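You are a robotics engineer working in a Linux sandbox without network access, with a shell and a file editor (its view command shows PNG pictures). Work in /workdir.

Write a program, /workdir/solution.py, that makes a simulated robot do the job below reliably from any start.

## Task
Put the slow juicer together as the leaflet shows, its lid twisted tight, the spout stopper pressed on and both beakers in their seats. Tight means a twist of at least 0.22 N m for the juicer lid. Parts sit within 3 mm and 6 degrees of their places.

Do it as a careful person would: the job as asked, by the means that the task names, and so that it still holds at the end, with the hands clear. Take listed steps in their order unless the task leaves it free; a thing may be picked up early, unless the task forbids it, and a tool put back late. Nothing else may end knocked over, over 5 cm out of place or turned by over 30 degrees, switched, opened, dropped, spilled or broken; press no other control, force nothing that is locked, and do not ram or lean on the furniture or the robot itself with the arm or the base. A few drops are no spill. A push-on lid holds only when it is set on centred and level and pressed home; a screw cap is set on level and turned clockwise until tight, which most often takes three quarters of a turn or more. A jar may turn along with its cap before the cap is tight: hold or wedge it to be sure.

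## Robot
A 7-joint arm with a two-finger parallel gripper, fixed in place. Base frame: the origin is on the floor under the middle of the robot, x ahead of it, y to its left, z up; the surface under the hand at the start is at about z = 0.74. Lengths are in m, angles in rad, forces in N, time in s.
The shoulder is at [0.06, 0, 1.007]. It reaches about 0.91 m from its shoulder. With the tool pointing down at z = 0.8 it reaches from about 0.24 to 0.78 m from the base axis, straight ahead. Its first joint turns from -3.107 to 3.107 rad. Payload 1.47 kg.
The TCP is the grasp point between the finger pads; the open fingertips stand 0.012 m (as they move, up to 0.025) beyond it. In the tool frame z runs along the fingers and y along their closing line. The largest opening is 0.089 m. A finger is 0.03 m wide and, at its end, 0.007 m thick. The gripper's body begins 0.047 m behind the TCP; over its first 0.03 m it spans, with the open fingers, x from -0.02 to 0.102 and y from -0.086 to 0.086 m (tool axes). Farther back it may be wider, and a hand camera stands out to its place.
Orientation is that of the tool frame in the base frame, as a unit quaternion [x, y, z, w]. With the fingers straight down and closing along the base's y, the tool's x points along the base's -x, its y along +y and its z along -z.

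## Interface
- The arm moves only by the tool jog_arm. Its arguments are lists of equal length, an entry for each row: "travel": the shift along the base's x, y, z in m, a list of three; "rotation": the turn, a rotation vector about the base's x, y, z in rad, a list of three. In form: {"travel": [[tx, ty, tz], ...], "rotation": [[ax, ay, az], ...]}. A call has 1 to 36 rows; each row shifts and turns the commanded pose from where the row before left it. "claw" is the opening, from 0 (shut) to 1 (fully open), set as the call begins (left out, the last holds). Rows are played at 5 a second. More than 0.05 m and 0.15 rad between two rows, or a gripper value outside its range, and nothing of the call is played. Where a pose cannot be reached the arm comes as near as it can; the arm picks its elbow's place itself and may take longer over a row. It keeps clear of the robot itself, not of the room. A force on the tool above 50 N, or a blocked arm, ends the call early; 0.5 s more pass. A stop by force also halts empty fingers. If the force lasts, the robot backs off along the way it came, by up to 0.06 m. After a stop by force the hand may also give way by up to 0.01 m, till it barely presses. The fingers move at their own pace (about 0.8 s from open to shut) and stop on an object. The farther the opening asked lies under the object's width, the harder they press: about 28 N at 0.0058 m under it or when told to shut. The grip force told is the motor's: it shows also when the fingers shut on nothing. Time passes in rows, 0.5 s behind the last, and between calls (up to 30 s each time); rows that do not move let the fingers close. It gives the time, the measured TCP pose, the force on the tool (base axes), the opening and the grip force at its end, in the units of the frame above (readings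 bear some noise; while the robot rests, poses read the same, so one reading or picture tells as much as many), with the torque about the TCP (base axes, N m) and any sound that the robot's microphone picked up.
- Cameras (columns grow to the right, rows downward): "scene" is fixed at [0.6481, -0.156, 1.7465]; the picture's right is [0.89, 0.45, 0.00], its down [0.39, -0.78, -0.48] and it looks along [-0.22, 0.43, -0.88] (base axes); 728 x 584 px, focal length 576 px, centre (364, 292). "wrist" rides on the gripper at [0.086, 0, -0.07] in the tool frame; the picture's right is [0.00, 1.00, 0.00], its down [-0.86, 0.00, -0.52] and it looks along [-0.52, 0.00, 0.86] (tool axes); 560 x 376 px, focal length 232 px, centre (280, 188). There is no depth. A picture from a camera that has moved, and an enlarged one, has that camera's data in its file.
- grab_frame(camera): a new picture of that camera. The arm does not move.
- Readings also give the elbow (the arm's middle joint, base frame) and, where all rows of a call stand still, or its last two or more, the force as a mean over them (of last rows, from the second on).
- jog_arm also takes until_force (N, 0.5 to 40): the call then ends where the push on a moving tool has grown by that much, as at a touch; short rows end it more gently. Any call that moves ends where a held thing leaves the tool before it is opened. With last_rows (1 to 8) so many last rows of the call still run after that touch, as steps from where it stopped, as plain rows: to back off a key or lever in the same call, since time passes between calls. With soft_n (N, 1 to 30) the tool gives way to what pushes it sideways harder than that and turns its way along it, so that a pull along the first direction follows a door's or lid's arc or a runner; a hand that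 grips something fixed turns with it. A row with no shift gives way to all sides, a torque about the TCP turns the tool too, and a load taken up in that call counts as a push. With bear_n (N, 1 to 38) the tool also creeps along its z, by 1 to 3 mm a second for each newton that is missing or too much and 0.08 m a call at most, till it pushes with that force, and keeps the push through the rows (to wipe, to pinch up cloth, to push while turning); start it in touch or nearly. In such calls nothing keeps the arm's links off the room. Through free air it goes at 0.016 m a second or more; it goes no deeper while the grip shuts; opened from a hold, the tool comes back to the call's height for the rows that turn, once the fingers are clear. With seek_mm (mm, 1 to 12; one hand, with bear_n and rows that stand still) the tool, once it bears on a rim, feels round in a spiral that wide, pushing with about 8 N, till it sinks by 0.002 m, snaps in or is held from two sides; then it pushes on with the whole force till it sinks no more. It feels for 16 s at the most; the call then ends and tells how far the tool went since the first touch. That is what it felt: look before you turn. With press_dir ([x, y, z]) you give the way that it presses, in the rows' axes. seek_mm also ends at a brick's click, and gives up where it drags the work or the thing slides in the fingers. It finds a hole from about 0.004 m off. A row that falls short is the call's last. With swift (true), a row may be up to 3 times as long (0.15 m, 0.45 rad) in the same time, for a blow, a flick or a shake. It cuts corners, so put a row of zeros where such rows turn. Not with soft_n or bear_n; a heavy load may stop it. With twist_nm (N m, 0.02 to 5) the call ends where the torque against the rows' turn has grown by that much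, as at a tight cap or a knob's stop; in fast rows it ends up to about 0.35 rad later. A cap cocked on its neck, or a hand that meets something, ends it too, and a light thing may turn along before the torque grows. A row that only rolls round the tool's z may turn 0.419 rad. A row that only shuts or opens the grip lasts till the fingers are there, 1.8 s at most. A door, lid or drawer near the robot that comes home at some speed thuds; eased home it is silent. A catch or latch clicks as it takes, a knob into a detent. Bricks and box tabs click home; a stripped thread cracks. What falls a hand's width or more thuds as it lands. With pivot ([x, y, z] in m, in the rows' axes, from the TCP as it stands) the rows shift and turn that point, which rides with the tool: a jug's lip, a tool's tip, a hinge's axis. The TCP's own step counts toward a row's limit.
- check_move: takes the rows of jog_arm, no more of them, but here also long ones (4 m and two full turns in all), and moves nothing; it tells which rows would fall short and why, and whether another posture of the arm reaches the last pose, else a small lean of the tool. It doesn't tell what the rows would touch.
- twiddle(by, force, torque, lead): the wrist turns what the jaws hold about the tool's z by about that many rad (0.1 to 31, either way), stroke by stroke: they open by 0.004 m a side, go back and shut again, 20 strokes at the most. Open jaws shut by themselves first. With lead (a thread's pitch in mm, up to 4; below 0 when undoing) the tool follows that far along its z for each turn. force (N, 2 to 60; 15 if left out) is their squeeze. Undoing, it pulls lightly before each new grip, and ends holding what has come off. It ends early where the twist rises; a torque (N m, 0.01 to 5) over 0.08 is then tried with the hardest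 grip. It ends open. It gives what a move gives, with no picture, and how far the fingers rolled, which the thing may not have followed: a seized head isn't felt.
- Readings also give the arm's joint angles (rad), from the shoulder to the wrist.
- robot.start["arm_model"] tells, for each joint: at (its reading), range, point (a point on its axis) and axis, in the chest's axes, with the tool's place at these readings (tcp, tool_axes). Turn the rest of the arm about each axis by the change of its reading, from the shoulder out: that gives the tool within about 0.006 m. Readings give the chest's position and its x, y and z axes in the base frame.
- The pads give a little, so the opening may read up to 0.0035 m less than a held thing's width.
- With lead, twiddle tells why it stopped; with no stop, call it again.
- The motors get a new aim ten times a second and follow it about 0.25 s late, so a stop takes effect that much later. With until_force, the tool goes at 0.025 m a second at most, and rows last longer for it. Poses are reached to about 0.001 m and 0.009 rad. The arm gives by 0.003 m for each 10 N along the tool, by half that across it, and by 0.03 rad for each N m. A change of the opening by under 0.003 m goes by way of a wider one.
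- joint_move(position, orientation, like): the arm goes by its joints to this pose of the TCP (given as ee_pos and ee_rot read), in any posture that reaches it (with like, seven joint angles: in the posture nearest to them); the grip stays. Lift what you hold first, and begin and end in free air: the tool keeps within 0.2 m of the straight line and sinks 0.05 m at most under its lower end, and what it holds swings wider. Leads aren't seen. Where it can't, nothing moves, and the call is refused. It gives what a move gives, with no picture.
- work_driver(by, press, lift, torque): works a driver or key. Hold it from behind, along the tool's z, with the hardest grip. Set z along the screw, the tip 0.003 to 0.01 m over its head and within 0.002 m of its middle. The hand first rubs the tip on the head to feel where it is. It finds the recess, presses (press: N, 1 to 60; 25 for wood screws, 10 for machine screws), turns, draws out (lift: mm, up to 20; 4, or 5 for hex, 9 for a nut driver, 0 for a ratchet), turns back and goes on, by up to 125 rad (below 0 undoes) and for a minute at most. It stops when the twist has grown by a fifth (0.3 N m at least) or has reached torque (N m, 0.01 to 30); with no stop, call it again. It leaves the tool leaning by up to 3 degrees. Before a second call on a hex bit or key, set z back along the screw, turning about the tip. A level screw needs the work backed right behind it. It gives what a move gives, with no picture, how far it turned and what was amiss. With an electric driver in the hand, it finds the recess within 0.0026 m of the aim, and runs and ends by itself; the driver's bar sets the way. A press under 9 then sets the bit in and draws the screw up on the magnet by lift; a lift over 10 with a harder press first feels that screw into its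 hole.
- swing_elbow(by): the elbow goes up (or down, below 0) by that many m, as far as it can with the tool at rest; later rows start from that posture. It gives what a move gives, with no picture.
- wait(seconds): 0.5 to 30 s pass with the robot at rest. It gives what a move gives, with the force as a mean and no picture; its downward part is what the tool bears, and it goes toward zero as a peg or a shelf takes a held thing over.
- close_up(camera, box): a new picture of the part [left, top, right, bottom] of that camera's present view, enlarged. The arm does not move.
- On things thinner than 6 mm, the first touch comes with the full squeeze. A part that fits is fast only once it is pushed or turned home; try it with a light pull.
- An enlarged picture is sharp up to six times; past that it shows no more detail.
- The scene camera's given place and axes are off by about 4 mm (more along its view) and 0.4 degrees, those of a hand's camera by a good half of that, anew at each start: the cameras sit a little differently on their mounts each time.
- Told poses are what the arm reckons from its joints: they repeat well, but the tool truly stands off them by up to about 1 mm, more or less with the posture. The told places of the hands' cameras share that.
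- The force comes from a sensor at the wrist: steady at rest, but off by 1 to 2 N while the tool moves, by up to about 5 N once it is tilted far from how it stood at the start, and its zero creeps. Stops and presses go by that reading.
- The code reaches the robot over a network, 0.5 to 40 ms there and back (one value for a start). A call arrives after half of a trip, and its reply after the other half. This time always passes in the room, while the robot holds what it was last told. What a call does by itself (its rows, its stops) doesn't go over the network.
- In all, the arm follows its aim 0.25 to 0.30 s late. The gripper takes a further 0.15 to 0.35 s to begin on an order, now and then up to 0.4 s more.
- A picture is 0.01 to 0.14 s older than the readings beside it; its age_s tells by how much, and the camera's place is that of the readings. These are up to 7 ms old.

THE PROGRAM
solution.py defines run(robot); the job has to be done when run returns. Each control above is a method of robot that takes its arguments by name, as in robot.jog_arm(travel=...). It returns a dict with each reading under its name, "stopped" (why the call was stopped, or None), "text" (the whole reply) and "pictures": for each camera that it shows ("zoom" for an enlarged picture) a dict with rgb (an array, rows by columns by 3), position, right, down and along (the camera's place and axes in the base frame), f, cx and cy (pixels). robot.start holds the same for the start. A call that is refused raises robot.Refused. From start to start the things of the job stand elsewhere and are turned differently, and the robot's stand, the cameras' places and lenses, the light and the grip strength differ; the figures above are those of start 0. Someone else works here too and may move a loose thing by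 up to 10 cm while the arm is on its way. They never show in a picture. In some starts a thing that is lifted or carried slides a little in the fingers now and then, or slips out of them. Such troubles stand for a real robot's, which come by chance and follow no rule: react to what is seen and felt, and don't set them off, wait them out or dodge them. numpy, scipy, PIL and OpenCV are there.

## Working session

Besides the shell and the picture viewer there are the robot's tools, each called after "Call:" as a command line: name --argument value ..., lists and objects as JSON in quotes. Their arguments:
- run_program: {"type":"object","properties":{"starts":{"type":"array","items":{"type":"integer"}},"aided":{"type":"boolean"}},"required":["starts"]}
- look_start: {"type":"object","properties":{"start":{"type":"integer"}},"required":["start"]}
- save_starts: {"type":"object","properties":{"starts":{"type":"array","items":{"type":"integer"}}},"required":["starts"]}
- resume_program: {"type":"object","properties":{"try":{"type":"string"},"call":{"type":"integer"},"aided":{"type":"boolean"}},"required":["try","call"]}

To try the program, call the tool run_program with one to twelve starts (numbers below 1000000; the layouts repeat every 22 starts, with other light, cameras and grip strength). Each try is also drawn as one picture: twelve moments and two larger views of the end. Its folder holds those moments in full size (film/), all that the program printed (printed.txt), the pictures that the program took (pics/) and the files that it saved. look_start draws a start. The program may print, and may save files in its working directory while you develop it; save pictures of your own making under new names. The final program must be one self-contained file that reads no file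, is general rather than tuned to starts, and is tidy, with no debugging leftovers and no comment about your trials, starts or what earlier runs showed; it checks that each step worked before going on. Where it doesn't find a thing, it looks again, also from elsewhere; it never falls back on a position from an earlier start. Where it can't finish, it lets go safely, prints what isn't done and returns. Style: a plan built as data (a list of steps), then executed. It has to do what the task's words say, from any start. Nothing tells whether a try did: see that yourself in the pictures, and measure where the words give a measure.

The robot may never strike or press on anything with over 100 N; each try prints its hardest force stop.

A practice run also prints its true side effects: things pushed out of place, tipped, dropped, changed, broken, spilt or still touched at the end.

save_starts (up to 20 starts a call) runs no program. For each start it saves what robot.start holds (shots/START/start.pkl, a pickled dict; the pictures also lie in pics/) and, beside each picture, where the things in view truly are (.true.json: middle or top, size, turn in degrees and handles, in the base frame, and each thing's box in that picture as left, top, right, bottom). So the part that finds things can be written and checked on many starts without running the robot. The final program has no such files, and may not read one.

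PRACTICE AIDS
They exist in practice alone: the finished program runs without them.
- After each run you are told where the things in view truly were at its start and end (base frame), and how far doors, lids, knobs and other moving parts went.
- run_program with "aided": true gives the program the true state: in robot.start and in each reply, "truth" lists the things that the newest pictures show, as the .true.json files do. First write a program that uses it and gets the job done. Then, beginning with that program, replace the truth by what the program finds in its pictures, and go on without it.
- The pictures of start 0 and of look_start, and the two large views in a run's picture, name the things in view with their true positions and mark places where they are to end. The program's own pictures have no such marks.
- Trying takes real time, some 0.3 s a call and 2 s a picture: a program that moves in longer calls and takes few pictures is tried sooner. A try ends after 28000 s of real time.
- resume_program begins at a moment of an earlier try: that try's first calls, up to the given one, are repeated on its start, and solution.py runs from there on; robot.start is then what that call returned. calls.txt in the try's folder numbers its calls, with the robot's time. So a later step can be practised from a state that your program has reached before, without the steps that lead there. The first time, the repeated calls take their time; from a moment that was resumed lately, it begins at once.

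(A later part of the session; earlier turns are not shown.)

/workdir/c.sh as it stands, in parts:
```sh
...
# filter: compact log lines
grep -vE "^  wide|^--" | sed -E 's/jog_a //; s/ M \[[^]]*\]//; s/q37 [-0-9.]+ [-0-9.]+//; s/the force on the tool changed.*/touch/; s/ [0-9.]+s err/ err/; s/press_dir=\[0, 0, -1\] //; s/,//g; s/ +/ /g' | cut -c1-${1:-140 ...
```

Call:
run_program --starts '[20,55,42]' --aided true

```text
start 20: the program ran to its end; ended at 149 s after 101 calls; force stops 0; side effects: none; picture: runs/032_start20/film.png
truly, at the start (base frame, m): juicer base middle [0.497, 0.408, 0.815], turned -50.0 degrees; juice beaker middle [0.132, 0.714, 0.78], turned 53.0 degrees; pulp beaker middle [0.599, -0.043, 0.78], turned 108.0 degrees; juice sieve middle [0.233, 0.319, 0.755], turned 26.0 degrees; juicer bowl middle [0.326, 0.624, 0.767], turned 140.0 degrees; pulp gate middle [0.378, 0.19, 0.762], turned -84.0 degrees; sealing ring middle [0.277, 0.454, 0.746], turned 126.0 degrees; wiper cage middle [0.635, 0.22, 0.773], turned 137.0 degrees; strainer basket middle [0.748, 0.306, 0.781], turned 0.0 degrees; juicer auger middle [0.627, 0.076, 0.782], turned 121.0 degrees; feed hopper middle [0.011, 0.559, 0.76], turned -36.0 degrees; food pusher middle [0.396, 0.274, 0.783], turned -166.0 degrees; spout stopper middle [0.42, 0.106, 0.75], turned 166.0 degrees; juicer lid middle [0.206, 0.542, 0.79], turned -46.0 degrees; small drying stand middle [0.378, 0.19, 0.746], turned -84.0 degrees
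truly, at the end (base frame, m): juicer base middle [0.497, 0.408, 0.815], turned -50.0 degrees; juice beaker middle [0.566, 0.325, 0.793], turned 63.0 degrees; pulp beaker middle [0.429, 0.489, 0.793], turned -138.0 degrees; juice sieve middle [0.233, 0.319, 0.755], turned 26.0 degrees; juicer bowl middle [0.326, 0.624, 0.767], turned 140.0 degrees; pulp gate middle [0.378, 0.19, 0.762], turned -84.0 degrees; sealing ring middle [0.277, 0.454, 0.746], turned 126.0 degrees; wiper cage middle [0.635, 0.22, 0.773], turned 137.0 degrees; strainer basket middle [0.748, 0.306, 0.781], turned 0.0 degrees; juicer auger middle [0.627, 0.076, 0.782], turned 121.0 degrees; feed hopper middle [0.011, 0.559, 0.76], turned -36.0 degrees; food pusher middle [0.396, 0.274, 0.783], turned -166.0 degrees; spout stopper middle [0.42, 0.106, 0.75], turned 166.0 degrees; juicer lid middle [0.206, 0.542, 0.79], turned -46.0 degrees; small drying stand middle [0.378, 0.19, 0.746], turned -84.0 degrees; slow juicer leaflet middle [0.598, 0.627, 0.873], turned -43.0 degrees
The juicer is put together.
real 176

start 55: the program ran to its end; ended at 157 s after 96 calls; force stops 0; side effects: none; picture: runs/032_start55/film.png
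truly, at the start (base frame, m): juicer base middle [0.482, 0.344, 0.815], turned -38.0 degrees; juice beaker middle [0.015, 0.641, 0.78], turned 140.0 degrees; pulp beaker middle [0.727, -0.005, 0.78], turned 127.0 degrees; juice sieve middle [0.309, 0.31, 0.755], turned -154.0 degrees; juicer bowl middle [0.324, 0.596, 0.767], turned -60.0 degrees; pulp gate middle [0.479, 0.174, 0.762], turned -57.0 degrees; sealing ring middle [0.346, 0.201, 0.746], turned -50.0 degrees; wiper cage middle [0.763, 0.303, 0.773], turned -34.0 degrees; strainer basket middle [0.61, 0.075, 0.781], turned -67.0 degrees; juicer auger middle [0.836, 0.184, 0.782], turned -28.0 degrees; feed hopper middle [0.066, 0.527, 0.76], turned -73.0 degrees; food pusher middle [0.451, 0.096, 0.783], turned -33.0 degrees; spout stopper middle [0.186, 0.311, 0.75], turned 128.0 degrees; juicer lid middle [0.213, 0.427, 0.79], turned -60.0 degrees; small drying stand middle [0.479, 0.174, 0.746], turned -57.0 degrees
truly, at the end (base frame, m): juicer base middle [0.482, 0.344, 0.815], turned -38.0 degrees; juice beaker middle [0.566, 0.28, 0.793], turned 23.0 degrees; pulp beaker middle [0.398, 0.41, 0.793], turned -105.0 degrees; juice sieve middle [0.309, 0.31, 0.755], turned -154.0 degrees; juicer bowl middle [0.324, 0.596, 0.767], turned -60.0 degrees; pulp gate middle [0.479, 0.174, 0.762], turned -57.0 degrees; sealing ring middle [0.346, 0.201, 0.746], turned -50.0 degrees; wiper cage middle [0.763, 0.303, 0.773], turned -34.0 degrees; strainer basket middle [0.61, 0.075, 0.781], turned -67.0 degrees; juicer auger middle [0.836, 0.184, 0.782], turned -28.0 degrees; feed hopper middle [0.066, 0.527, 0.76], turned -73.0 degrees; food pusher middle [0.451, 0.096, 0.783], turned -33.0 degrees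; spout stopper middle [0.186, 0.311, 0.75], turned 128.0 degrees; juicer lid middle [0.213, 0.427, 0.79], turned -60.0 degrees; small drying stand middle [0.479, 0.174, 0.746], turned -57.0 degrees; slow juicer leaflet middle [0.617, 0.587, 0.873], turned -43.0 degrees
The juicer is put together.
real 177

start 42: the program ran to its end; ended at 156 s after 96 calls; force stops 0; side effects: none; picture: runs/032_start42/film.png
truly, at the start (base frame, m): juicer base middle [0.497, 0.408, 0.815], turned -50.0 degrees; juice beaker middle [0.132, 0.714, 0.78], turned 53.0 degrees; pulp beaker middle [0.599, -0.043, 0.78], turned 108.0 degrees; juice sieve middle [0.233, 0.319, 0.755], turned 26.0 degrees; juicer bowl middle [0.326, 0.624, 0.767], turned 140.0 degrees; pulp gate middle [0.378, 0.19, 0.762], turned -84.0 degrees; sealing ring middle [0.277, 0.454, 0.746], turned 126.0 degrees; wiper cage middle [0.635, 0.22, 0.773], turned 137.0 degrees; strainer basket middle [0.748, 0.306, 0.781], turned 0.0 degrees; juicer auger middle [0.627, 0.076, 0.782], turned 121.0 degrees; feed hopper middle [0.011, 0.559, 0.76], turned -36.0 degrees; food pusher middle [0.396, 0.274, 0.783], turned -166.0 degrees; spout stopper middle [0.42, 0.106, 0.75], turned 166.0 degrees; juicer lid middle [0.206, 0.542, 0.79], turned -46.0 degrees; small drying stand middle [0.378, 0.19, 0.746], turned -84.0 degrees
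truly, at the end (base frame, m): juicer base middle [0.497, 0.408, 0.815], turned -50.0 degrees; juice beaker middle [0.565, 0.326, 0.793], turned 63.0 degrees; pulp beaker middle [0.429, 0.491, 0.793], turned -108.0 degrees; juice sieve middle [0.233, 0.319, 0.755], turned 26.0 degrees; pulp gate middle [0.378, 0.19, 0.762], turned -84.0 degrees; wiper cage middle [0.635, 0.22, 0.773], turned 137.0 degrees; strainer basket middle [0.748, 0.306, 0.781], turned 0.0 degrees; juicer auger middle [0.627, 0.076, 0.782], turned 121.0 degrees; food pusher middle [0.396, 0.274, 0.783], turned -166.0 degrees; spout stopper middle [0.42, 0.106, 0.75], turned 166.0 degrees; juicer lid middle [0.206, 0.542, 0.79], turned -46.0 degrees; small drying stand middle [0.378, 0.19, 0.746], turned -84.0 degrees; slow juicer leaflet middle [0.598, 0.627, 0.873], turned -43.0 degrees
The juicer is put together.
real 183
```

```bash
cd /workdir; for s in 20 55 42; do echo $s; sed -n '/== 3 survey/,/== 4/p' runs/032_start$s/log.txt | grep -E "fit|wide|==" | sed -E 's/ d \[.*\] at/ at/; s/ [0-9.]+s err/ err/; s/ tilt.*//' | cut -c1-80 | awk '{printf "%s;", $0} END {print ""}' | sed 's/  */ /g' | cut -c1-1700; done
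```

```text
20
== 3 survey the table call 23 41.2 41; wide026; fit19 pulp beaker 0.32 at [752.1 300.6 -0.9] err [153.3 343.6 -0.9]; fit20 pulp beaker 0.90 at [599.3 -46.6 -1.9] err [0.4 -3.6 -1.9]; fit21 juice beaker 0.66 at [129.7 712.2 -1.2] err [-2.2 -1.8 -1.2]; fit22 sieve 0.80 at [231.7 316.3 -1.0] err [-1.3 -2.7 -0.5]; fit23 bowl 0.36 at [205.3 539.2 4.3] err [-120.5 -82.8 4.8]; fit24 bowl 0.59 at [326.0 621.0 -2.1] err [-1.5 -1.7 -1.6]; fit25 stopper 0.72 at [419.3 102.9 -0.7] err [-0.4 -3.1 -0.7]; fit26 loaded stand 0.67 at [377.0 188.3 3.1] 0.5s ; fit27 loaded stand 0.25 at [384.4 193.0 3.8] 0.4s ; fit28 loaded stand 0.37 at [377.0 188.3 3.3] 0.4s ; fit29 loaded stand 0.23 at [390.2 187.5 3.8] 0.4s ; fit30 ring 0.70 at [276.0 451.8 -0.8] err [-0.8 -2.2 -0.8]; fit31 cage 0.60 at [634.6 218.0 -1.5] err [-0.3 -2.0 -1.5]; fit32 basket 0.60 at [747.2 304.1 -0.8] err [-0.8 -1.9 -0.8]; fit33 basket 0.21 at [593.8 -46.0 -0.4] err [-154.2 -352.0 -0.4]; fit34 basket 0.22 at [412.2 470.4 -0.9] err [-335.8 164.4 -0.9]; fit35 auger 0.51 at [625.5 76.6 0.6] err [-1.5 0.6 0.7]; fit36 lid 0.58 at [204.5 539.7 -1.2] err [-1.4 -2.3 -1.2]; fit37 hopper 0.89 at [9.3 556.0 -0.2] err [-1.7 -3.0 -0.2]; fit38 pusher 0.79 at [395.6 271.5 -1.0] err [-0.2 -2.5 -1.0]; wide046; fit39 basket 0.56 at [746.6 305.0 -1.4] err [-1.4 -1.0 -1.4]; fit40 basket 0.27 at [596.7 -41.5 -0.2] err [-151.3 -347.5 -0.2]; fit41 basket 0.32 at [569.4 310.8 -0.8] err [-178.6 4.8 -0.8];== 4 set in pulp beaker call 49 66.3 86;
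55
== 3 survey the table call 23 41.5 43; wide026; fit19 pulp beaker 0.87 at [724.6 -8.9 -1.8] err [-2.3 -3.9 -1.8]; fit20 juice beaker 0.67 at [12.6 639.6 0.7] err [-2.3 -1.4 0.7]; fit21 sieve 0.81 at [307.0 307.3 -0.1] err [-2.0 -2.7 0.4]; fit22 bowl 0.60 at [321.3 595.8 -1.2] err [-1.7 -2.0 -0.7]; fit23 stopper 0.89 at [182.6 309.0 -0.6] err [-3.1 -2.0 -0.6]; fit24 loaded stand 0.67 at [476.9 171.5 3.1] 0.5s ; fit25 loaded stand 0.30 at [475.0 172.2 4.0] 0.4s ; fit26 loaded stand 0.36 at [476.8 171.2 3.0] 0.4s ; fit27 loaded stand 0.28 at [490.1 174.9 4.0] 0.4s ; fit28 ring 0.84 at [343.2 198.1 -0.7] err [-2.6 -2.9 -0.7]; fit29 cage 0.67 at [760.8 299.5 -2.1] err [-2.1 -3.5 -2.1]; fit30 basket 0.74 at [607.8 71.9 -0.6] err [-2.2 -3.1 -0.6]; fit31 auger 0.48 at [831.7 180.7 -0.4] err [-4.3 -3.3 -0.3]; fit32 lid 0.23 at [310.3 615.2 0.8] err [97.4 188.2 0.8]; fit33 hopper 0.92 at [63.8 525.2 0.5] err [-2.2 -1.8 0.5]; fit34 pusher 0.31 at [729.5 19.8 -0.4] err [278.7 -76.2 -0.4]; fit35 pusher 0.55 at [596.5 44.9 -0.1] err [145.7 -51.1 -0.1]; fit36 pusher 0.31 at [265.8 150.3 -0.0] err [-185.0 54.3 -0.0]; wide044; fit37 lid 0.62 at [209.5 426.7 -0.9] err [-3.4 -0.3 -0.9]; fit38 pusher 0.77 at [448.2 94.4 -0.2] err [-2.6 -1.6 -0.2];== 4 set in pulp beaker call 46 64.7 80;
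42
== 3 survey the table call 22 39.7 43; wide025; fit19 pulp beaker 0.36 at [752.8 304.9 0.6] err [153.9 347.9 0.6]; fit20 pulp beaker 0.93 at [599.4 -44.1 -1.2] err [0.5 -1.1 -1.2]; fit21 juice beaker 0.70 at [130.5 714.5 -0.6] err [-1.4 0.5 -0.6]; fit22 sieve 0.78 at [232.2 318.6 -0.9] err [-0.8 -0.4 -0.4]; fit23 bowl 0.61 at [326.8 623.2 -1.6] err [-0.7 0.5 -1.1]; fit24 stopper 0.71 at [419.7 105.2 -0.4] err [-0.0 -0.8 -0.4]; fit25 loaded stand 0.68 at [377.6 190.8 3.7] 0.5s ; fit26 loaded stand 0.28 at [385.9 197.6 4.1] 0.4s ; fit27 loaded stand 0.38 at [377.7 191.0 4.2] 0.6s ; fit28 loaded stand 0.25 at [378.1 192.0 4.0] 0.7s ; fit29 ring 0.79 at [276.5 454.1 -0.7] err [-0.3 0.1 -0.7]; fit30 cage 0.63 at [634.9 220.3 -0.7] err [-0.0 0.3 -0.7]; fit31 basket 0.64 at [747.4 306.1 0.1] err [-0.6 0.1 0.1]; fit32 auger 0.53 at [625.7 79.0 1.0] err [-1.3 3.0 1.1]; fit33 lid 0.61 at [205.3 542.0 -0.6] err [-0.7 -0.0 -0.6]; fit34 hopper 0.90 at [9.6 558.6 -0.2] err [-1.4 -0.4 -0.2]; fit35 pusher 0.80 at [396.2 273.8 -0.3] err [0.4 -0.2 -0.3];== 4 set in pulp beaker call 39 49.0 77;
```

```bash
cd /workdir; cat tmp/h.py; ls runs/030_start85/ runs/030_start85/pics | head -20; cat runs/030_start85/printed.txt; ls runs/030_start85/pics | grep -E "^(26|27|28|29|30)"| tr '\n' ' '; cat dev/vision.py
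```

```text
exec(open('/workdir/tmp/pl.py').read().split("if __name__")[0])
def fixb(b):
    b.tried={n:[] for n in PARTS}; return b
def loadany(run,start,n):
    d=loadfit(run,n,start,'any'); b=Bench(); b.__dict__.update(d['bench']); d['b']=fixb(b); return d
runs/030_start85/:
calls.txt
film
film.png
pics
printed.txt
solution.py

runs/030_start85/pics:
000_scene.json
000_scene.png
000_wrist.json
000_wrist.png
002_scene.json
002_scene.png
006_wrist.json
006_wrist.png
009_wrist.json
009_wrist.png
010_zoom.json
set in cage: the cage does not sit in the fingers as it should
set in cage: the cage does not sit in the fingers as it should
set in lid: stopped in row 10: the held thing left the tool
set in lid: stopped in row 19: the held thing left the tool
The juicer is put together.
261_zoom.json 261_zoom.png 263_scene.json 263_scene.png 265_zoom.json 265_zoom.png 272_zoom.json 272_zoom.png 275_zoom.json 275_zoom.png 279_zoom.json 279_zoom.png 286_wrist.json 286_wrist.png 290_zoom.json 290_zoom.png 293_zoom.json 293_zoom.png 297_zoom.json 297_zoom.png 300_scene.json 300_scene.png 302_zoom.json 302_zoom.png 304_scene.json 304_scene.png 306_zoom.json 306_zoom.png 309_wrist.json 309_wrist.png # ---------------------------------------------------------------- pictures

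CAMERA_MOUNT = pose([0.0856, 0.0, -0.0693], turn([0, -0.5436, 0]) @ turn([0, 0, np.pi / 2]))
FAINT = 0.2  # the change of tone at an edge that can just be made out


class View:
    """A picture with the pose of its camera; hand and blinds list (shape, pose) of what may hide a thing."""

    def __init__(self, picture, correction=np.eye(4)):
        axes = Rotation.from_matrix(np.c_[picture["right"], picture["down"], picture["along"]]).as_matrix()
        self.told = pose(picture["position"], axes)
        self.camera = self.told @ correction
        self.tool = self.told @ inverse(CAMERA_MOUNT)
        self.f = picture["f"]
        self.centre = np.array([picture["cx"], picture["cy"]]) - 0.5
        self.rgb = np.asarray(picture["rgb"], np.float32)
        self.size = np.array(self.rgb.shape[1::-1])
        self.hand, self.blinds = [], []
        r, g, b = np.moveaxis(np.sqrt(self.rgb + 4), -1, 0)
        self.tones = cv2.GaussianBlur(np.dstack([(r + g + b) / 3, 2 * (r - g), 2 * (b - g)]), (0, 0), 0.8)
        self._slopes = {}

    @property
    def eye(self):
        return self.camera[:3, 3]

    def project(self, points, camera=None):
        camera = self.camera if camera is None else camera
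        p = (points - camera[:3, 3]) @ camera[:3, :3]
        return self.centre + self.f * p[..., :2] / np.maximum(p[..., 2:], 1e-3)

    def contains(self, pixels, border=0):
        return np.all((pixels >= border) & (pixels <= self.size - 1 - border), -1)

    def scale(self, point):
        """Pixels per metre at this point."""
        return self.f / np.maximum((point - self.eye) @ self.camera[:3, 2], 0.02)

    def slopes(self, blur):
        """How the tones change along the columns and along the rows."""
        blur = round(blur * 2) / 2
        if blur not in self._slopes:
            smooth = cv2.GaussianBlur(self.tones, (0, 0), blur)
            self._slopes[blur] = [cv2.Sobel(smooth, -1, *d, scale=np.hypot(blur, 1.5) * 2.5 / 8)
                                  for d in ((1, 0), (0, 1))]
        return self._slopes[blur]

    def trace(self, shape, T, step=None):
        """The edge points of a shape that this view should show (in the shape's frame), with their normals."""
        eye = apply(inverse(T), self.eye)
        step = step or max(5 / self.scale(apply(T, shape.middle)), shape.radius / 60)
        points, tangents = shape.edges(eye, step)
        keep = self.contains(self.project(apply(T, points)), 4)
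        keep[keep] = ~shape.hides(points[keep], eye, -0.3 * MM)
        for other, place in self.hand + self.blinds:
            into = inverse(place)
            keep[keep] = ~other.hides(apply(into @ T, points[keep]), apply(into, self.eye), 0.8 * MM)
        points, tangents = points[keep], tangents[keep]
        ahead = unit(self.project(apply(T, points + 0.2 * MM * tangents)) - self.project(apply(T, points)))
        return points, np.c_[-ahead[:, 1], ahead[:, 0]]

    def match(self, pixels, normals, reach):
        """The edge next to each pixel along its normal: where it is and how sure that is."""
        if not len(pixels):
            return pixels, np.zeros(0)
        across = np.arange(-int(reach) - 3, int(reach) + 3.1, 0.5)
        tangents = np.c_[normals[:, 1], -normals[:, 0]]
        middle = pixels[:, None] + across[:, None] * normals[:, None]
        profile = np.mean([sample(self.tones, middle + k * tangents[:, None]) for k in (-4, -2, 0, 2, 4)], 0)
        rise = np.linalg.norm(profile[:, 4:] - profile[:, :-4], axis=2)
        across = across[3:-3]
        left, mid, right = rise[:, :-2], rise[:, 1:-1], rise[:, 2:]
        sure = mid ** 2 / (mid ** 2 + FAINT ** 2)
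        merit = np.where((mid >= left) & (mid > right), sure * mid ** 0.3 * np.exp(-(across / reach) ** 2), 0)
        rows, best = np.arange(len(pixels)), merit.argmax(1)
        left, mid, right = left[rows, best], mid[rows, best], right[rows, best]
        offset = across[best] + np.clip(0.25 * (right - left) / np.maximum(2 * mid - left - right, 1e-6), -0.5, 0.5)
        return pixels + offset[:, None] * normals, np.where(merit[rows, best] > 0, sure[rows, best], 0)


def sample(image, pixels):
    pixels = np.asarray(pixels, np.float32)
    return cv2.remap(image, pixels[..., 0], pixels[..., 1], cv2.INTER_LINEAR, borderMode=cv2.BORDER_REPLICATE)


def edge_scores(view, shape, T, candidates, blur):
    """How well the shape's edges lie on the picture's at each candidate pose near T."""
    points, normals = view.trace(shape, T)
    if len(points) < 10:
        return np.zeros(len(candidates))
    some = slice(None, None, len(points) // 350 + 1)
    points, normals = points[some], normals[some].astype(np.float32)
    du, dv = view.slopes(max(0.5, blur * view.scale(apply(T, shape.middle))))
    scores = []
    for chunk in np.array_split(candidates, len(candidates) // 1000 + 1):
        pixels = view.project(points @ chunk[:, :3, :3].transpose(0, 2, 1) + chunk[:, None, :3, 3])
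        a, b = sample(du, pixels), sample(dv, pixels)
        across = np.linalg.norm(a * normals[:, :1] + b * normals[:, 1:], axis=2)
        along = np.linalg.norm(a * normals[:, 1:] - b * normals[:, :1], axis=2)
        scores.append(np.mean((across - along) / (across + along + 3 * FAINT) * view.contains(pixels), 1))
    return np.concatenate(scores)


def peaks(places, scores, distance, count):
    """The indices of the best scores whose places lie at least this far from each other."""
    found, scores = [], np.array(scores, float)
    while len(found) < count and np.isfinite(scores.max(initial=-np.inf)):
        found.append(scores.argmax())
        scores[np.linalg.norm(places - places[found[-1]], axis=1) < distance] = -np.inf
    return found


def search(views, shape, T, frame, spans):
    """The best few poses on a grid round T, and the grid's step; spans are shifts and turns in the axes of frame."""
    lever = max(np.linalg.norm(apply(T, shape.middle) - frame[:3, 3]), 0.7 * shape.radius)
    steps = np.r_[[1.0 * MM] * 3, [1.0 * MM / lever] * 3]
    while np.prod(2 * np.round(spans / steps) + 1) > 9000:
        steps *= 1.1
    grid = np.array(list(product(*(range(-n, n + 1) for n in np.round(spans / steps).astype(int)))))
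    moves = np.tile(np.eye(4), (len(grid), 1, 1))
    moves[:, :3, :3], moves[:, :3, 3] = turn((grid * steps)[:, 3:]), (grid * steps)[:, :3]
    candidates = frame @ moves @ inverse(frame) @ T
    scores = sum(edge_scores(view, shape, T, candidates, 0.4 * steps[0]) for view in views)
    return candidates[peaks(grid, scores, 1.9, 3)], steps[0]


def edge_terms(views, shape, poses, reach):
    """Matches the shape's edges in each view at its pose.

    Gives their misfit as a function of the shape's pose and the cameras', their weights and the reach that was used.
    """
    terms, weights, reaches = [], [], []
    for view, T in zip(views, poses):
        points, normals = view.trace(shape, T)
        scale = view.scale(apply(T, shape.middle))
        found, sure = view.match(view.project(apply(T, points)), normals, max(reach * scale, 1.5))
        terms.append((view, points, found, normals / scale))
        weights.append(sure)
        reaches.append(max(reach, 1.5 / scale))

    def misfit(place, correction=None):
        cameras = [view.camera if correction is None else view.told @ correction for view in views]
        return np.concatenate([np.sum((view.project(apply(place, points), camera) - found) * across, 1)
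                               for (view, points, found, across), camera in zip(terms, cameras)])

    return misfit, np.concatenate(weights), max(reaches)


def solve(misfits, weights, reach, sigmas, start):
    """Robust least squares: the numbers that fit best, each held near zero by its sigma."""
    x = start.copy()
    free = np.flatnonzero(sigmas)
    for _ in range(3):
        r = misfits(x)
        J = np.stack([(misfits(x + 1e-5 * np.eye(len(x))[i]) - r) / 1e-5 for i in free], 1)
        w = weights / (1 + (r / (0.3 * reach)) ** 2) ** 2 / (1.0 * MM) ** 2
        prior = 1 / sigmas[free] ** 2
        x[free] -= np.linalg.solve(J.T @ (J * w[:, None]) + np.diag(prior), J.T @ (w * r) + prior * x[free])
    return x


def refine(views, shape, T, frame, sigmas, reaches=(2 * MM, 1.2 * MM, 0.7 * MM)):
    """The pose near T whose edges fit the views best, and the share of its edges that were found.

    The shape may look a little larger or smaller than it is, so its size says little about its distance.
    """
    x, sigmas = np.zeros(7), np.r_[sigmas, 0.2 * MM / shape.radius]

    def placed(numbers):
        return nudged(T, numbers[:6], frame) @ pose(-numbers[6] * shape.middle, (1 + numbers[6]) * np.eye(3))

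    for reach in reaches:
        misfit, weights, reach = edge_terms(views, shape, [placed(np.r_[x[:6], 0])] * len(views), reach)
        if len(weights) < 12:
            return T, 0.0
        x = solve(lambda numbers: misfit(placed(numbers)), weights, reach, sigmas, x)
    return nudged(T, x[:6], frame), float(np.mean(weights * (np.abs(misfit(placed(x))) < 0.5 * reach)))


def calibrate(views, shape, poses, T):
    """Fits the camera's true place on its mount to views of one thing on the table, each showing it at its pose.

    Gives the median misfit, the correction of the camera's told pose, and the thing's true pose, which lies near T.
    """
    views = [copy(view) for view in views]
    sigmas = np.r_[[4 * MM] * 3, [0.004] * 3, 20 * MM, 20 * MM, 0.5 * MM, 0, 0, 0.1]
    misfit, weights, _ = edge_terms(views, shape, poses, 1.0 * MM)

    def unpack(numbers):
        return nudged(T, numbers[6:], T), pose(numbers[:3], turn(numbers[3:6]))

    x = np.zeros(12)
    for reach in (30 * MM, 1.5 * MM, 1.0 * MM, 0.7 * MM):
        x = solve(lambda numbers: misfit(*unpack(numbers)), weights, reach, sigmas, x)
        fitted, correction = unpack(x)
        for view in views:
            view.camera = view.told @ correction
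        misfit, weights, _ = edge_terms(views, shape, [fitted] * len(views), min(reach, 1.5 * MM))
    return float(np.median(np.abs(misfit(fitted)))), correction, fitted
```

```bash
cd /workdir; cat dev/arm.py; sed -n 258,282p runs/030_start85/calls.txt | cut -c1-200; cat runs/030_start85/pics/272_zoom.json
```

```text
# ---------------------------------------------------------------- hand and arm

SHOULDER = np.array([0.06, 0.0, 1.007])
UPPER_ARM, FOREARM = 0.2977, 0.3512
FULL_GAP = 0.089
PAD_HALF_WIDTH = 15.5 * MM
DOWN = np.diag([1.0, -1.0, -1.0])

PALM = (Laid(Prism([(-21, -47), (21, -47), (38, -153), (-38, -153)], -52, 52), pose(R=turn([np.pi / 2, 0, 0]))),
        tube(0, 40, -250, -153), block(76, 108, -13, 13, -96, -62, clear=True),
        block(36, 80, -5, 5, -124, -85, clear=True),
        block(-56, -33, -20, 20, -117, -77))


class Trouble(Exception):
    """A step did not go as planned and has to be taken up again."""


def fingertip(gap):
    """How far the fingertips stand beyond the TCP at this opening."""
    return (np.sqrt(55 ** 2 - (gap / MM / 2 - 8.9) ** 2) - 30) * MM


@lru_cache(None)
def hand_at(gap_mm):
    h, t = gap_mm / 2, fingertip(gap_mm * MM) / MM
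    swing = np.arcsin(35.5 / 55) - np.arcsin((h - 8.9) / 55)
    y, z = 35 + 52 * np.cos(swing) - 22 * np.sin(swing), -90 + 52 * np.sin(swing) + 22 * np.cos(swing)
    outlines = [([(h, t), (h + 7, t), (h + 7, t - 38), (h, t - 38)], 15.5),
                ([(h + 7, t - 7), (h + 14, t - 7), (h + 16, t - 38), (h + 7, t - 38)], 13),
                ([(h + 3, t - 38), (h + 18, t - 38), (y, z + 3), (y, z - 5), (35, -90), (14, -75)], 14)]
    return Shape(*PALM, *(slab([(side * a, b) for a, b in corners], half)
                          for corners, half in outlines for side in (1, -1)))


def hand(gap):
    return hand_at(int(np.clip(round(gap / MM), 0, 89)))


def bearing(point):
    return float(np.arctan2(point[1] - SHOULDER[1], point[0] - SHOULDER[0]))


def span(point):
    return float(np.hypot(point[0] - SHOULDER[0], point[1] - SHOULDER[1]))


Posture = namedtuple("Posture", "elbow wrist forearm stretch swivel bend roll")


def posture(T):
    """How the arm stands, elbow up, with its tool at T."""
    z = T[:3, 2]
    flange = T[:3, 3] - 0.247 * z - SHOULDER
    forearm = flange
    for _ in range(5):
        out = unit(forearm - (forearm @ z) * z)
        wrist = flange - 0.076 * out
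        stretch = np.linalg.norm(wrist)
        d = np.clip(stretch, 0.1, UPPER_ARM + FOREARM - 1e-4)
        level = unit(wrist * [1, 1, 0])
        slope = np.arcsin(wrist[2] / stretch) - np.arccos((FOREARM ** 2 + d ** 2 - UPPER_ARM ** 2) / (2 * FOREARM * d))
        forearm = np.cos(slope - 0.2225) * level + np.sin(slope - 0.2225) * UP
    elbow = wrist - FOREARM * (np.cos(slope) * level + np.sin(slope) * UP)
    side = np.cross(UP, level)
    swivel = np.arctan2(z @ side, z @ np.cross(side, forearm))
    return Posture(elbow + SHOULDER, wrist + SHOULDER, forearm, stretch, swivel, np.arccos(forearm @ z),
                   np.arctan2(out @ T[:3, 1] * -1, out @ T[:3, 0]))


def reachable(T):
    arm = posture(T)
    return 0.2 < arm.stretch < 0.64 and abs(arm.swivel) < 2.1 and 0.22 < arm.bend < 2.7 and abs(arm.roll) < 2.85


def polar(T):
    """A tool pose as bearing, distance and height, with its lean and roll as seen along that bearing."""
    angle = bearing(T[:3, 3])
    R = turn([0, 0, -angle]) @ T[:3, :3] @ DOWN
    lean = unit(np.cross(UP, R[:, 2])) * np.arccos(np.clip(R[2, 2], -1, 1))
    return np.array([angle, span(T[:3, 3]), T[2, 3], lean[0], lean[1], yaw_of(turn(-lean) @ R)])


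def from_polar(angle, distance, height, lean_x=0.0, lean_y=0.0, roll=0.0):
    position = [SHOULDER[0] + distance * np.cos(angle), SHOULDER[1] + distance * np.sin(angle), height]
    return pose(position, turn([0, 0, angle]) @ turn([lean_x, lean_y, 0]) @ turn([0, 0, roll]) @ DOWN)


def straight_over(T, roll):
    """The tool pointing down at the table where T is."""
    return from_polar(bearing(T[:3, 3]), span(T[:3, 3]), TABLE, roll=roll)


def sweep(corners, step=0.04, twist=0.125):
    """Tool poses along a way through polar corners, starting and ending gently."""
    corners = np.array(corners)
    legs = np.diff(corners, axis=0)
    shift = np.linalg.norm(np.c_[legs[:, 0] * np.maximum(corners[1:, 1], corners[:-1, 1]), legs[:, 1:3]], axis=1)
    spin = np.hypot(legs[:, 0] + legs[:, 5], np.linalg.norm(legs[:, 3:5], axis=1))
    poses = []
    for start, leg, rows in zip(corners, legs, np.maximum(shift / step, spin / twist)):
        if rows > 0.003:
            pace = np.r_[0.5, np.ones(int(np.ceil(rows - 1))), 0.5] if rows > 1 else np.ones(1)
            poses += [from_polar(*(start + share * leg)) for share in np.cumsum(pace) / pace.sum()]
    return poses


def within_reach(T, height=None, distance=np.inf):
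    """T at this height and no farther out than this, drawn in until the arm can reach it."""
    place = polar(T)
    place[1:3] = min(place[1], distance), place[2] if height is None else height
    while place[1] > 0.3 and posture(from_polar(*place)).stretch > 0.63:
        place[1] -= 5 * MM
    return from_polar(*place)


def body(tool, gap, step):
    """Points on the hand and along the forearm, which bulges to one side at the wrist, and the radius of each."""
    arm, skin, back = posture(tool), hand(gap).surface(step), np.linspace(0, 0.34, 9)
    bulge = arm.wrist + 0.055 * unit(np.cross(tool[:3, 2], arm.forearm))
    links = np.r_[np.linspace(apply(tool, [0, 0, -0.247]), arm.wrist, 3), bulge - np.outer(back[:3], arm.forearm),
                  arm.wrist - np.outer(back, arm.forearm)]
    return np.r_[apply(tool, skin), links], np.r_[2 * MM * (skin[:, 2] < -45 * MM), np.full(6, 0.055), 0.055 + back / 8]


class Arm:
    """Moves the tool along given poses and takes the hand camera's pictures."""

    def __init__(self, robot):
        self.robot = robot
        self.reading = robot.start
        self.correction = np.eye(4)
        self.offsets = []
        self.heard = ""
        self.rested = True
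        self.wide = View(robot.start["pictures"]["wrist"])
        self.align(self.wide)
        self.aim = self.tool

    def told(self):
        return pose(self.reading["ee_pos"], Rotation.from_quat(self.reading["ee_rot"]).as_matrix())

    def align(self, view):
        """Keeps the readings of the tool's pose in step with the finer ones that come with pictures."""
        self.tool, told = view.tool, self.told()
        self.offsets.append(np.r_[view.tool[:3, 3] - told[:3, 3], rotvec(view.tool[:3, :3] @ told[:3, :3].T)])

    def take(self, reading, aim):
        """Takes in a reply. The joints stick a little, so the commanded pose is trusted more than one reading."""
        self.reading, self.rested = reading, False
        self.heard += " " + str(reading.get("heard") or "")
        offset, told = np.median(self.offsets, 0), self.told()
        self.tool = pose(told[:3, 3] + offset[:3], turn(offset[3:]) @ told[:3, :3])
        sound = not reading["stopped"] and apart(aim, self.tool) < 2.5 * MM
        self.aim = between(aim, self.tool, 0.3) if sound else self.tool

    @property
    def gap(self):
        return self.reading["finger_gap"]

    @property
    def time(self):
        return self.reading["t"]

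    @property
    def twist(self):
        return self.reading["moment"][2]

    def follow(self, poses, **how):
        """Plays the poses as rows; tells whether they ended at the force or the twist that was asked for."""
        for first in range(0, len(poses), 36):
            rows = [self.aim, *poses[first:first + 36]]
            self.take(self.robot.jog_arm(
                travel=[(b - a)[:3, 3].tolist() for a, b in zip(rows, rows[1:])],
                rotation=[rotvec(b[:3, :3] @ a[:3, :3].T).round(9).tolist() for a, b in zip(rows, rows[1:])],
                **how), rows[-1])
            if self.reading["stopped"]:
                if "asked" not in self.reading["stopped"]:
                    raise Trouble(self.reading["stopped"].split(";")[0])
                return True
            short = apart(rows[-1], self.tool) > 8 * MM or angle_between(rows[-1], self.tool) > 0.08
            if short and "bear_n" not in how:
                raise Trouble("the arm fell short of its goal")
        return False

    def raise_elbow(self):
        """The elbow drifts aside as the arm moves; this brings it back to where the ways were planned with it."""
        if self.reading["elbow"][2] < posture(self.aim).elbow[2] - 5 * MM:
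            self.take(self.robot.swing_elbow(by=0.3), self.aim)

    def line(self, goal, step=0.02, **how):
        rows = int(max(apart(self.aim, goal) / step, angle_between(self.aim, goal) / 0.08)) + 1
        return self.follow([between(self.aim, goal, (k + 1) / rows) for k in range(rows)], **how)

    def settle(self, goal):
        """Goes to a goal close by; a small bob frees the joints as long as the tool stands beside it."""
        self.line(goal, 0.01)
        for _ in range(3):
            if np.linalg.norm((self.tool - goal)[:2, 3]) > 0.45 * MM:
                self.follow([shifted(goal, 4 * MM * UP), goal])

    def claw(self, gap):
        self.follow([self.aim], claw=float(np.clip(gap / FULL_GAP, 0, 1)))

    def overview(self):
        return View(self.robot.grab_frame(camera="scene")["pictures"]["scene"])

    def look(self, points=None):
        """A picture of the hand's camera, enlarged round these points if there are any."""
        if not self.rested:
            self.take(self.robot.wait(seconds=0.5), self.aim)
            self.rested = True
        if points is None:
            picture = self.robot.grab_frame(camera="wrist")["pictures"]["wrist"]
        else:
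            whole = self.wide.size
            pixels = self.wide.project(points, self.tool @ CAMERA_MOUNT @ self.correction)
            low, high = (np.clip(p, 0, whole) for p in (pixels.min(0), pixels.max(0)))
            size = whole * np.clip(np.max((high - low + 16) / whole), 0.2, 1)
            corner = np.clip((low + high - size) / 2, 0, whole - size)
            box = [int(round(c)) for c in (*corner, *(corner + size))]
            picture = self.robot.close_up(camera="wrist", box=box)["pictures"]["zoom"]
        view = View(picture, self.correction)
        self.align(view)
        view.hand = [(hand(self.gap), view.tool)]
        return view
258 414.2 s close_up
259 418.8 s jog_arm
260 419.8 s wait
261 419.8 s close_up
262 424.2 s jog_arm
263 425.4 s swing_elbow
264 426.4 s wait
265 426.4 s close_up
266 460.7 s jog_arm
267 460.7 s grab_frame
268 462.1 s wait
269 462.3 s close_up
270 465.5 s jog_arm
271 465.6 s grab_frame
272 467.1 s wait
273 467.2 s close_up
274 471.5 s jog_arm
275 472.6 s wait
276 472.8 s grab_frame
277 473.1 s close_up
278 488.5 s jog_arm
279 489.5 s swing_elbow
280 489.7 s grab_frame
281 491.1 s wait
282 491.2 s close_up
{"position": [0.5014, 0.4611, 1.094], "right": [0.7046, -0.7096, -0.0007], "down": [-0.6521, -0.6479, 0.3938], "along": [-0.2798, -0.277, -0.9192], "f": 374.3, "cx": 192.1, "cy": 169.4, "age_s": 0.018}
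```

```bash
cd /workdir; cat dev/ways.py; cat tmp/pl.py | head -40
```

```text
# ---------------------------------------------------------------- grasps and ways

CEILING = TABLE + 0.125  # the empty hand travels over this height
LIFT = 35 * MM
RANK = 30  # what one more regrasp costs
GENTLE = np.radians([0, 8, 16, 24, 32, 40])
STEEP = np.radians([40, -40, 48, -48, 32, -32, 56, -56, 24, -24, 64, -64, 12, -12, 0])

# pose: the tool in the part's frame. away: the way out of the grasp, in the tool's frame.
# pivot: how far behind the fingertips the part is held. pinch: it is held by its wall.
# steep: it is a grasp for a part that has fallen over.
Grasp = namedtuple("Grasp", "pose away width opening depth pivot pinch steep cost")


def grasps(grip, steep=False):
    """The ways to take a part, with the hand tilted about its closing line; below zero the camera changes sides."""
    width, depth = grip.width * MM, (grip.end - grip.tip) / np.cos(np.radians(grip.slope)) * MM
    for tilt, azimuth, side in product(STEEP if steep else GENTLE, grip.azimuths, (1, -1) if grip.radius else (1,)):
        wall = upright((0, 0, 0), np.radians(azimuth)) @ pose(
            [0, side * grip.radius * MM, grip.tip * MM], turn([-side * np.radians(grip.slope), 0, 0]))
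        R, half = turn([0, -abs(tilt), 0]) @ DOWN, PAD_HALF_WIDTH * np.cos(tilt)
        back = max(np.clip(0.3 * depth / max(np.tan(abs(tilt)), 1e-3), 6 * MM, half), 2 * half - grip.past * MM)
        tcp = [-back, 0, 0] + PAD_HALF_WIDTH * R[:, 0] - fingertip(width - 2 * MM) * R[:, 2]
        tool = wall @ pose(tcp, R) @ (HALF_TURN if tilt < 0 else np.eye(4))
        if back * np.tan(abs(tilt)) < depth - 1 * MM or grip.past < 2:
            yield Grasp(tool, -UP if steep and not grip.radius else wall[:3, 2] @ tool[:3, :3], width,
                        min(width + 2 * grip.spare * MM, FULL_GAP), depth, depth / 2, grip.radius > 0, steep,
                        2 + ((abs(tilt) - 0.75) / 0.2) ** 2 if steep else (tilt / 0.25) ** 2)


def backed(tool, grasp, margin):
    """The tool's pose once it has drawn back from the grasp, this far beyond the part."""
    return tool @ pose((grasp.depth + margin) * grasp.away)


def upright_grasps(name):
    return [grasp._replace(cost=grasp.cost + 12 * order)
            for order, grip in enumerate(PARTS[name].grips) for grasp in grasps(grip)]


def righting_grasps(name):
    return [grasp for grip in PARTS[name].righting for grasp in grasps(grip, steep=True)]


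def seating_grasps(name, T):
    """The grasps with which a part at this pose may go straight to its seat."""
    if standing(T):
        return upright_grasps(name)
    return righting_grasps(name) if PARTS[name].rest else []


def fitted_grasps(shape, tips, pivot, cost):
    """The grasps with the fingertips at this pose in the part's frame, if the hand fits round the part there."""
    surface = shape.surface(3 * MM)
    x, y, z = apply(inverse(tips), surface).T
    passed = (abs(x) < PAD_HALF_WIDTH) & (z < 0)
    width = np.ptp(y[passed])
    opening = min(width + 10 * MM, FULL_GAP)
    for way in (np.eye(4), HALF_TURN):
        tool = tips @ pose([0, y[passed].min() + width / 2, -fingertip(width - 2 * MM)]) @ way
        if opening > width + 6 * MM and hand(opening).distance(apply(inverse(tool), surface)).min() > 2.5 * MM:
            yield Grasp(tool, -UP, width, opening, -z[passed].min(), pivot, False, True, cost)


def side_grasps(name):
    """The ways to take a part by its holds, from every side."""
    for hold, angle in product(PARTS[name].holds, np.arange(16) * np.pi / 8):
        R = turn([np.pi / 2 * (hold.axis == "z"), 0, 0]) @ turn([0, angle, 0])
        tips = pose(np.array([hold.x, 0, hold.z]) * MM + hold.past * MM * R[:, 2], R)
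        yield from fitted_grasps(PARTS[name].shape, tips, hold.past * MM, 8)


def skew_grasps(name, T):
    """The ways to take a small part at this pose from any side, even askew, with a corner of the pads at its foot."""
    shape = PARTS[name].shape
    low, high = shape.heights(T)
    foot = np.r_[apply(T, shape.middle)[:2], max(low + 1 * MM, (low + high) / 2 - 8 * MM)]
    for tilt, yaw in product(np.radians([0, 10, 20, 30, 45]), np.arange(24) * np.pi / 12):
        back = np.clip(0.3 * (high - foot[2]) / np.tan(tilt + 1e-3), 4 * MM, PAD_HALF_WIDTH)
        corner = inverse(T) @ upright(foot, yaw) @ pose([-back, 0, 0], turn([0, -tilt, 0]) @ DOWN)
        yield from fitted_grasps(shape, corner @ pose([PAD_HALF_WIDTH, 0, 0]), 3 * MM, 3 * tilt)


def strain(tool):
    """What it costs the arm to stand at this pose; endless where it cannot."""
    arm = posture(tool)
    if not (0.21 < arm.stretch < 0.636 and abs(arm.swivel) < 1.8 and 0.28 < arm.bend < 2.6 and abs(arm.roll) < 2.6):
        return np.inf
    return ((max(arm.stretch - 0.60, 0) / 0.03) ** 2 + (max(0.27 - arm.stretch, 0) / 0.05) ** 2
            + 0.1 * arm.roll ** 2 + 0.5 * arm.swivel ** 4)


def crowding(rooms, wanted):
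    """What these rooms cost; the first one is that over the table, which the fingers may come close to."""
    return np.inf if rooms.min() < 1.0 * MM else float(np.sum((3 * np.maximum(1 - rooms[1:] / wanted, 0) ** 2) ** 2))


def turnings(name, T):
    """The poses in which the part looks the same as at T."""
    part = PARTS[name]
    ends = [T, T @ over_end(part.shape)] if part.reversible else [T]
    return [end @ upright((0, 0, 0), 2 * np.pi * k / part.turns) for end in ends for k in range(part.turns)]


def best_pose(bench, name, grasp, poses, rise, limit=np.inf):
    """The one of these poses of the part at which the hand can work best with this grasp, after its cost."""
    options = []
    for k, T in enumerate(poses):
        tool = T @ grasp.pose
        if tool[2, 2] < -0.3 and hand(grasp.width).heights(tool)[0] > TABLE:
            again = sum(apart(tool, old) < 8 * MM and angle_between(tool, old) < 0.3 for old in bench.tried[name])
            options.append((max(strain(tool), strain(shifted(tool, rise * UP))) + 4 * again, k, T))
    best = limit, None
    for cost, _, T in sorted(options):
        if cost >= best[0]:
            break
        points, radii = body(T @ grasp.pose, grasp.opening, 5 * MM)
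        away = grasp.depth * (T @ grasp.pose)[:3, :3] @ grasp.away
        shifts = [k * away for k in (0, 0.5, 1)] + [k * rise * UP for k in (0.33, 0.67, 1)] + [0.08 * UP, 0.11 * UP]
        cost += crowding(bench.rooms(np.concatenate([points + s for s in shifts]), np.tile(radii, 8), name), 0.02)
        if cost < best[0]:
            best = cost, T
    return best if best[1] is not None else (np.inf, None)


def best_grasp(bench, name, choices, goals=()):
    """The grasp that serves best where the part lies and at the goals (pose, rise), and the part's pose for it."""
    best = np.inf, None, None
    for grasp in choices:
        cost = grasp.cost
        for T, rise in (*goals, (bench.poses[name], LIFT)):
            if cost < best[0]:
                more, turned = best_pose(bench, name, grasp, turnings(name, T), rise, best[0] - cost)
                cost += more
        if cost < best[0]:
            best = cost, grasp, turned
    return best[1:]


def settings(name, grasp):
    """The ways to set down a part in this grasp, the handiest first: their ranks and its poses over the origin.

    The last resort is to let it go at a slant under the hand, so that it topples into another position.
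    """
    for rank, tilt in enumerate(PARTS[name].tilts):
        for T in sorted(turnings(name, PARTS[name].shape.lying(tilt)), key=lambda T: abs((T @ grasp.pose)[2, 1])):
            tool = T @ grasp.pose
            if (tool[2, 2] < -0.37 and (not tilt or abs(tool[2, 1]) < 0.2)
                    and all(hand(gap).heights(tool)[0] > 0.5 * MM for gap in (grasp.width, grasp.opening))):
                yield rank, T
                break
    shape, T = PARTS[name].shape, pose(R=turn([0, 0.4, 0]) @ DOWN) @ inverse(grasp.pose)
    lowest = min(shape.heights(T)[0], hand(grasp.width).heights(T @ grasp.pose)[0] - 1 * MM)
    yield len(PARTS[name].tilts), shifted(T, -np.r_[apply(T, shape.middle)[:2], lowest])


def rank_of(name, grasp):
    return next(settings(name, grasp))[0]


@lru_cache(None)
def moving_grasps(name):
    """All grasps of a part; the less handily it can be set down with one, the more that costs."""
    steep = grasps(PARTS[name].grips[0], steep=True)
    choices = [*upright_grasps(name), *steep, *righting_grasps(name), *side_grasps(name)]
    return sorted((grasp._replace(cost=grasp.cost + RANK * rank_of(name, grasp)) for grasp in choices),
                  key=lambda grasp: grasp.cost)


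def free_spots(bench, name, radius):
    """Places on the table with room for a part, the roomiest and nearest first."""
    spots = []
    for angle, distance in product(np.arange(-0.3, 1.9, 0.05), np.arange(0.40, 0.72, 0.025)):
        foot = from_polar(angle, distance, TABLE)[:3, 3]
        column = foot + np.outer([0.005, 0.05, 0.1], UP)
        room = min(shape.distance(apply(inverse(T), column)).min() for shape, T in bench.things(name))
        room = min(room, bench.margin(foot) - 0.04) - radius
        if room > 6 * MM:
            spots.append((abs(distance - 0.54) / 4 - min(room, 0.12), foot))
    return [foot for _, foot in sorted(spots, key=itemgetter(0))[:60]]


def best_spot(bench, name, grasp):
    """A free place of the table at which the held part can be set down, and be taken up again if it has to lie."""
    for rank, attitude in settings(name, grasp):
        skin = apply(attitude, PARTS[name].shape.surface(6 * MM))
        follow_up = [g for g in moving_grasps(name) if g.steep and g.cost < RANK * max(rank, 1) and g.cost % RANK < 3]
        best = np.inf, None
        for order, foot in enumerate(free_spots(bench, name, np.linalg.norm(skin[:, :2], axis=1).min())):
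            if 0.3 * order + 3 > best[0]:
                break
            for place in (upright(foot, yaw) for yaw in np.arange(16) * np.pi / 8):
                T = place @ attitude
                cost = 0.3 * order + best_pose(bench, name, grasp, [T], LIFT, best[0])[0]
                if cost < best[0]:
                    cost += crowding(bench.rooms(apply(place, skin), np.full(len(skin), 5 * MM), name, "table"), 0.02)
                if cost < best[0] and not standing(attitude) and rank < len(PARTS[name].tilts):
                    cost += min([20] + [best_pose(bench, name, g, turnings(name, T), LIFT, 20)[0] for g in follow_up])
                if cost < best[0]:
                    best = cost, T
        if best[1] is not None:
            return best[1]
    raise Trouble(f"there is no free place for the {name}")


def best_stroke(bench, name):
    """The grasp, the part's pose at the start and the angle of the longest clockwise turn that the arm can give."""
    middle = bench.poses[name][:3, 3]
    starts = [upright(middle, bearing(middle) + angle) for angle in np.arange(2.4, -2.5, -0.2)]
    for grasp in upright_grasps(name):
        free = [T for T in starts if np.isfinite(strain(backed(T @ grasp.pose, grasp, 15 * MM)))]
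        if len(free) > 6:
            return grasp, free[0], 0.2 * (len(free) - 1)
    raise Trouble(f"the arm cannot turn the {name} where it stands")


def viewpoints(bench, target, distance):
    """Tool poses from which the hand's camera looks at a point from three sides, with nothing in between if it can."""
    tools, eyes, costs = [], [], []
    for roll, lean, farther in product(range(-2, 3), (0, 0.25, 0.5, 0.75, -0.25), (0, 0.06, 0.12, 0.18)):
        tool = from_polar(bearing(target), 0, 0, lean_y=-lean, roll=roll)
        tool = shifted(tool, target - apply(tool @ CAMERA_MOUNT, (distance + farther) * UP))
        if np.isfinite(strain(tool)) and bench.rooms(*body(tool, FULL_GAP, 12 * MM)).min() > 0.025:
            eye = apply(tool, CAMERA_MOUNT[:3, 3])
            hidden = any(shape.hides(apply(inverse(T), [target]), apply(inverse(T), eye), 0)[0]
                         for shape, T in bench.things())
            tools.append(tool)
            eyes.append(unit(eye - target))
            costs.append(abs(lean) + 4 * farther + 0.3 * (roll % 2) + 2 * hidden)
    return [tools[i] for i in sorted(peaks(np.array(eyes), -np.array(costs), 0.45, 3))]


def high_ways(start, goal, skin, floor):
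    """Ways on which the points of the skin stay over the floor: up, across and down again."""
    level = max(start[2, 3], goal[2, 3], *(floor + T[2, 3] - apply(T, skin)[:, 2].min() for T in (start, goal)))
    for rise, distance in product((0, 0.04, 0.08, 0.13, 0.19), (np.inf, 0.58, 0.48, 0.38)):
        yield 5 * rise, [start, *(within_reach(T, level + rise, distance) for T in (start, goal)), goal]


def risk(bench, relief, points):
    """What it would cost to lose a load here: it tumbles from a height or off other things, then it may roll away."""
    margin, distance = bench.margin(points.mean(0)), span(points.mean(0))
    tumble = 0.1 + 6 * (points[:, 2].min() - TABLE) + min(4 * np.mean(relief(points) > TABLE + 8 * MM), 1)
    return tumble * (0.6 + 2 * max(1 - margin / 0.2, 0) + 10 * max(distance - 0.62, 0)) + 3 * (margin < 0.04)


def low_way(bench, start, goal, skin, carried, relief):
    """The way of least risk for the carried points on which the skin follows the relief; it changes lanes for that."""
    def cleared(T):
        points = apply(T, skin)
        return shifted(T, np.max(np.maximum(relief(points) + 0.025, TABLE + LIFT) - points[:, 2]) * UP)

    first, last = polar(start), polar(goal)
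    lanes, side = np.arange(-16, 17), 0.012 * unit(np.cross(UP, (goal - start)[:3, 3]))
    shares = np.linspace(0, 1, int(max(apart(start, goal) / 0.025, abs(last - first)[3:].max() / 0.09)) + 2)
    direct = [from_polar(*(first + share * (last - first))) for share in shares]
    grid = [[cleared(shifted(T, lane * side)) for lane in lanes] for T in direct]
    totals, sources = np.where(lanes, np.inf, 0), []
    for row in grid[1:]:
        options = totals[:, None] + 0.15 * (lanes[:, None] - lanes) ** 2
        sources.append(options.argmin(0))
        totals = options.min(0) + [risk(bench, relief, apply(T, carried)) + 5 * (not reachable(T)) for T in row]
    taken = [len(lanes) // 2]
    for source in sources[::-1]:
        taken.append(source[taken[-1]])
    line = [row[lane] for row, lane in zip(grid, taken[::-1])]
    return [start, *map(within_reach, line, maximum_filter1d([T[2, 3] for T in line], 3)), goal]


def carried_by(load):
    """Points on a load, in the tool's frame; a load is a part's name and its pose in the tool, or empty."""
    return apply(load[1], PARTS[load[0]].shape.surface(10 * MM)) if load else np.zeros((0, 3))


def clearance(bench, tool, gap, load):
    (points, radii), carried = body(tool, gap, 12 * MM), apply(tool, carried_by(load))
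    return bench.rooms(np.r_[points, carried], np.r_[radii, np.zeros(len(carried))], *load[:1])


def best_way(bench, start, goal, gap, load, floor):
    """Tool poses from start to goal that keep clear of everything, or None."""
    carried = carried_by(load)
    skin = np.r_[hand(gap).surface(12 * MM), carried]
    reliefs = [bench.relief(margin, load[0]) for margin in (0.015, 0.025, 0.04)] if load and floor > TABLE else []
    ways = []
    for cost, corners in [*high_ways(start, goal, skin, floor),
                          *((0, low_way(bench, start, goal, skin, carried, relief)) for relief in reliefs)]:
        way = sweep([polar(T) for T in corners])
        if reliefs:
            cost += 25 * np.mean([risk(bench, reliefs[0], apply(tool, carried)) for tool in (start, *way)])
        ways.append((cost + 0.1 * len(way), way))
    best = np.inf, None
    for cost, way in sorted(ways, key=itemgetter(0)):
        for tool in way[:-1]:
            if cost >= best[0]:
                break
            rooms = clearance(bench, tool, gap, load)
            price = crowding(rooms, 0.028 if reliefs else 0.04) + 100 * (not reachable(tool)) + 10 * (rooms[0] < 0.03)
            cost += min(price, 200) if apart(start, tool) < 0.03 else price
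        if cost < best[0]:
            best = cost, way
    return best[1]


def nearest_turn(name, T, like):
    """T turned about its axis, as far as the part's symmetry allows, to come nearest to another pose."""
    turns, angle = PARTS[name].turns, yaw_of(inverse(T) @ like)
    if turns < 24:
        angle = np.round(angle * turns / (2 * np.pi)) * 2 * np.pi / turns
    return T @ upright((0, 0, 0), angle)
import os,time; os.environ['MODS']='geom vision parts plan arm bench hunt ways job'
exec(open('/workdir/dev/off.py').read())
TRUE = {'juicer base':'base','juice beaker':'juice beaker','pulp beaker':'pulp beaker','juice sieve':'sieve','juicer bowl':'bowl','pulp gate':'gate','sealing ring':'ring','wiper cage':'cage','strainer basket':'basket','juicer auger':'auger','feed hopper':'hopper','food pusher':'pusher','spout stopper':'stopper','juicer lid':'lid','small drying stand':'stand','slow juicer leaflet':'leaflet'}
def truth(s):
    P={}
    for cam in ('scene','wrist'):
        for e in json.load(open(f'shots/{s}/pics/000_{cam}.true.json'))['things']:
            if e['name'] in TRUE: P[TRUE[e['name']]]=upright(list(e['centre'][:2]) + [e['foot_top_z'][0]], np.radians(e['yaw'] + 90 * (e['name'] in ('pulp gate', 'small drying stand'))))
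    return P
if __name__=='__main__':
  for s in map(int,sys.argv[1:]):
    b=Bench(); b.poses=truth(s); print('start',s,'missing',set(PARTS)-set(b.poses),'base',round(span(b.poses['base'][:3,3]),2)); out=[]; t=time.time()
    for st in PLAN:
        if st.carrier is None: continue
        c=b.poses[st.carrier]; seat=upright(apply(c,np.array([st.seat[0],0,st.seat[1]])*MM),yaw_of(c))
        if st.part in b.poses:
            cost,g,T=best_grasp(b,st.part,seat,st.entry*MM+5*MM)
            out.append(f"{st.part[:7]}@{span(b.poses[st.part][:3,3]):.2f}:"+(f"{np.degrees(g.tilt):.0f}/{cost:.1f}" if g else 'NONE'))
        b.poses[st.part]=seat; b.carriers[st.part]=st.carrier
    print('  ',' '.join(out),f'{time.time()-t:.0f}s')
```

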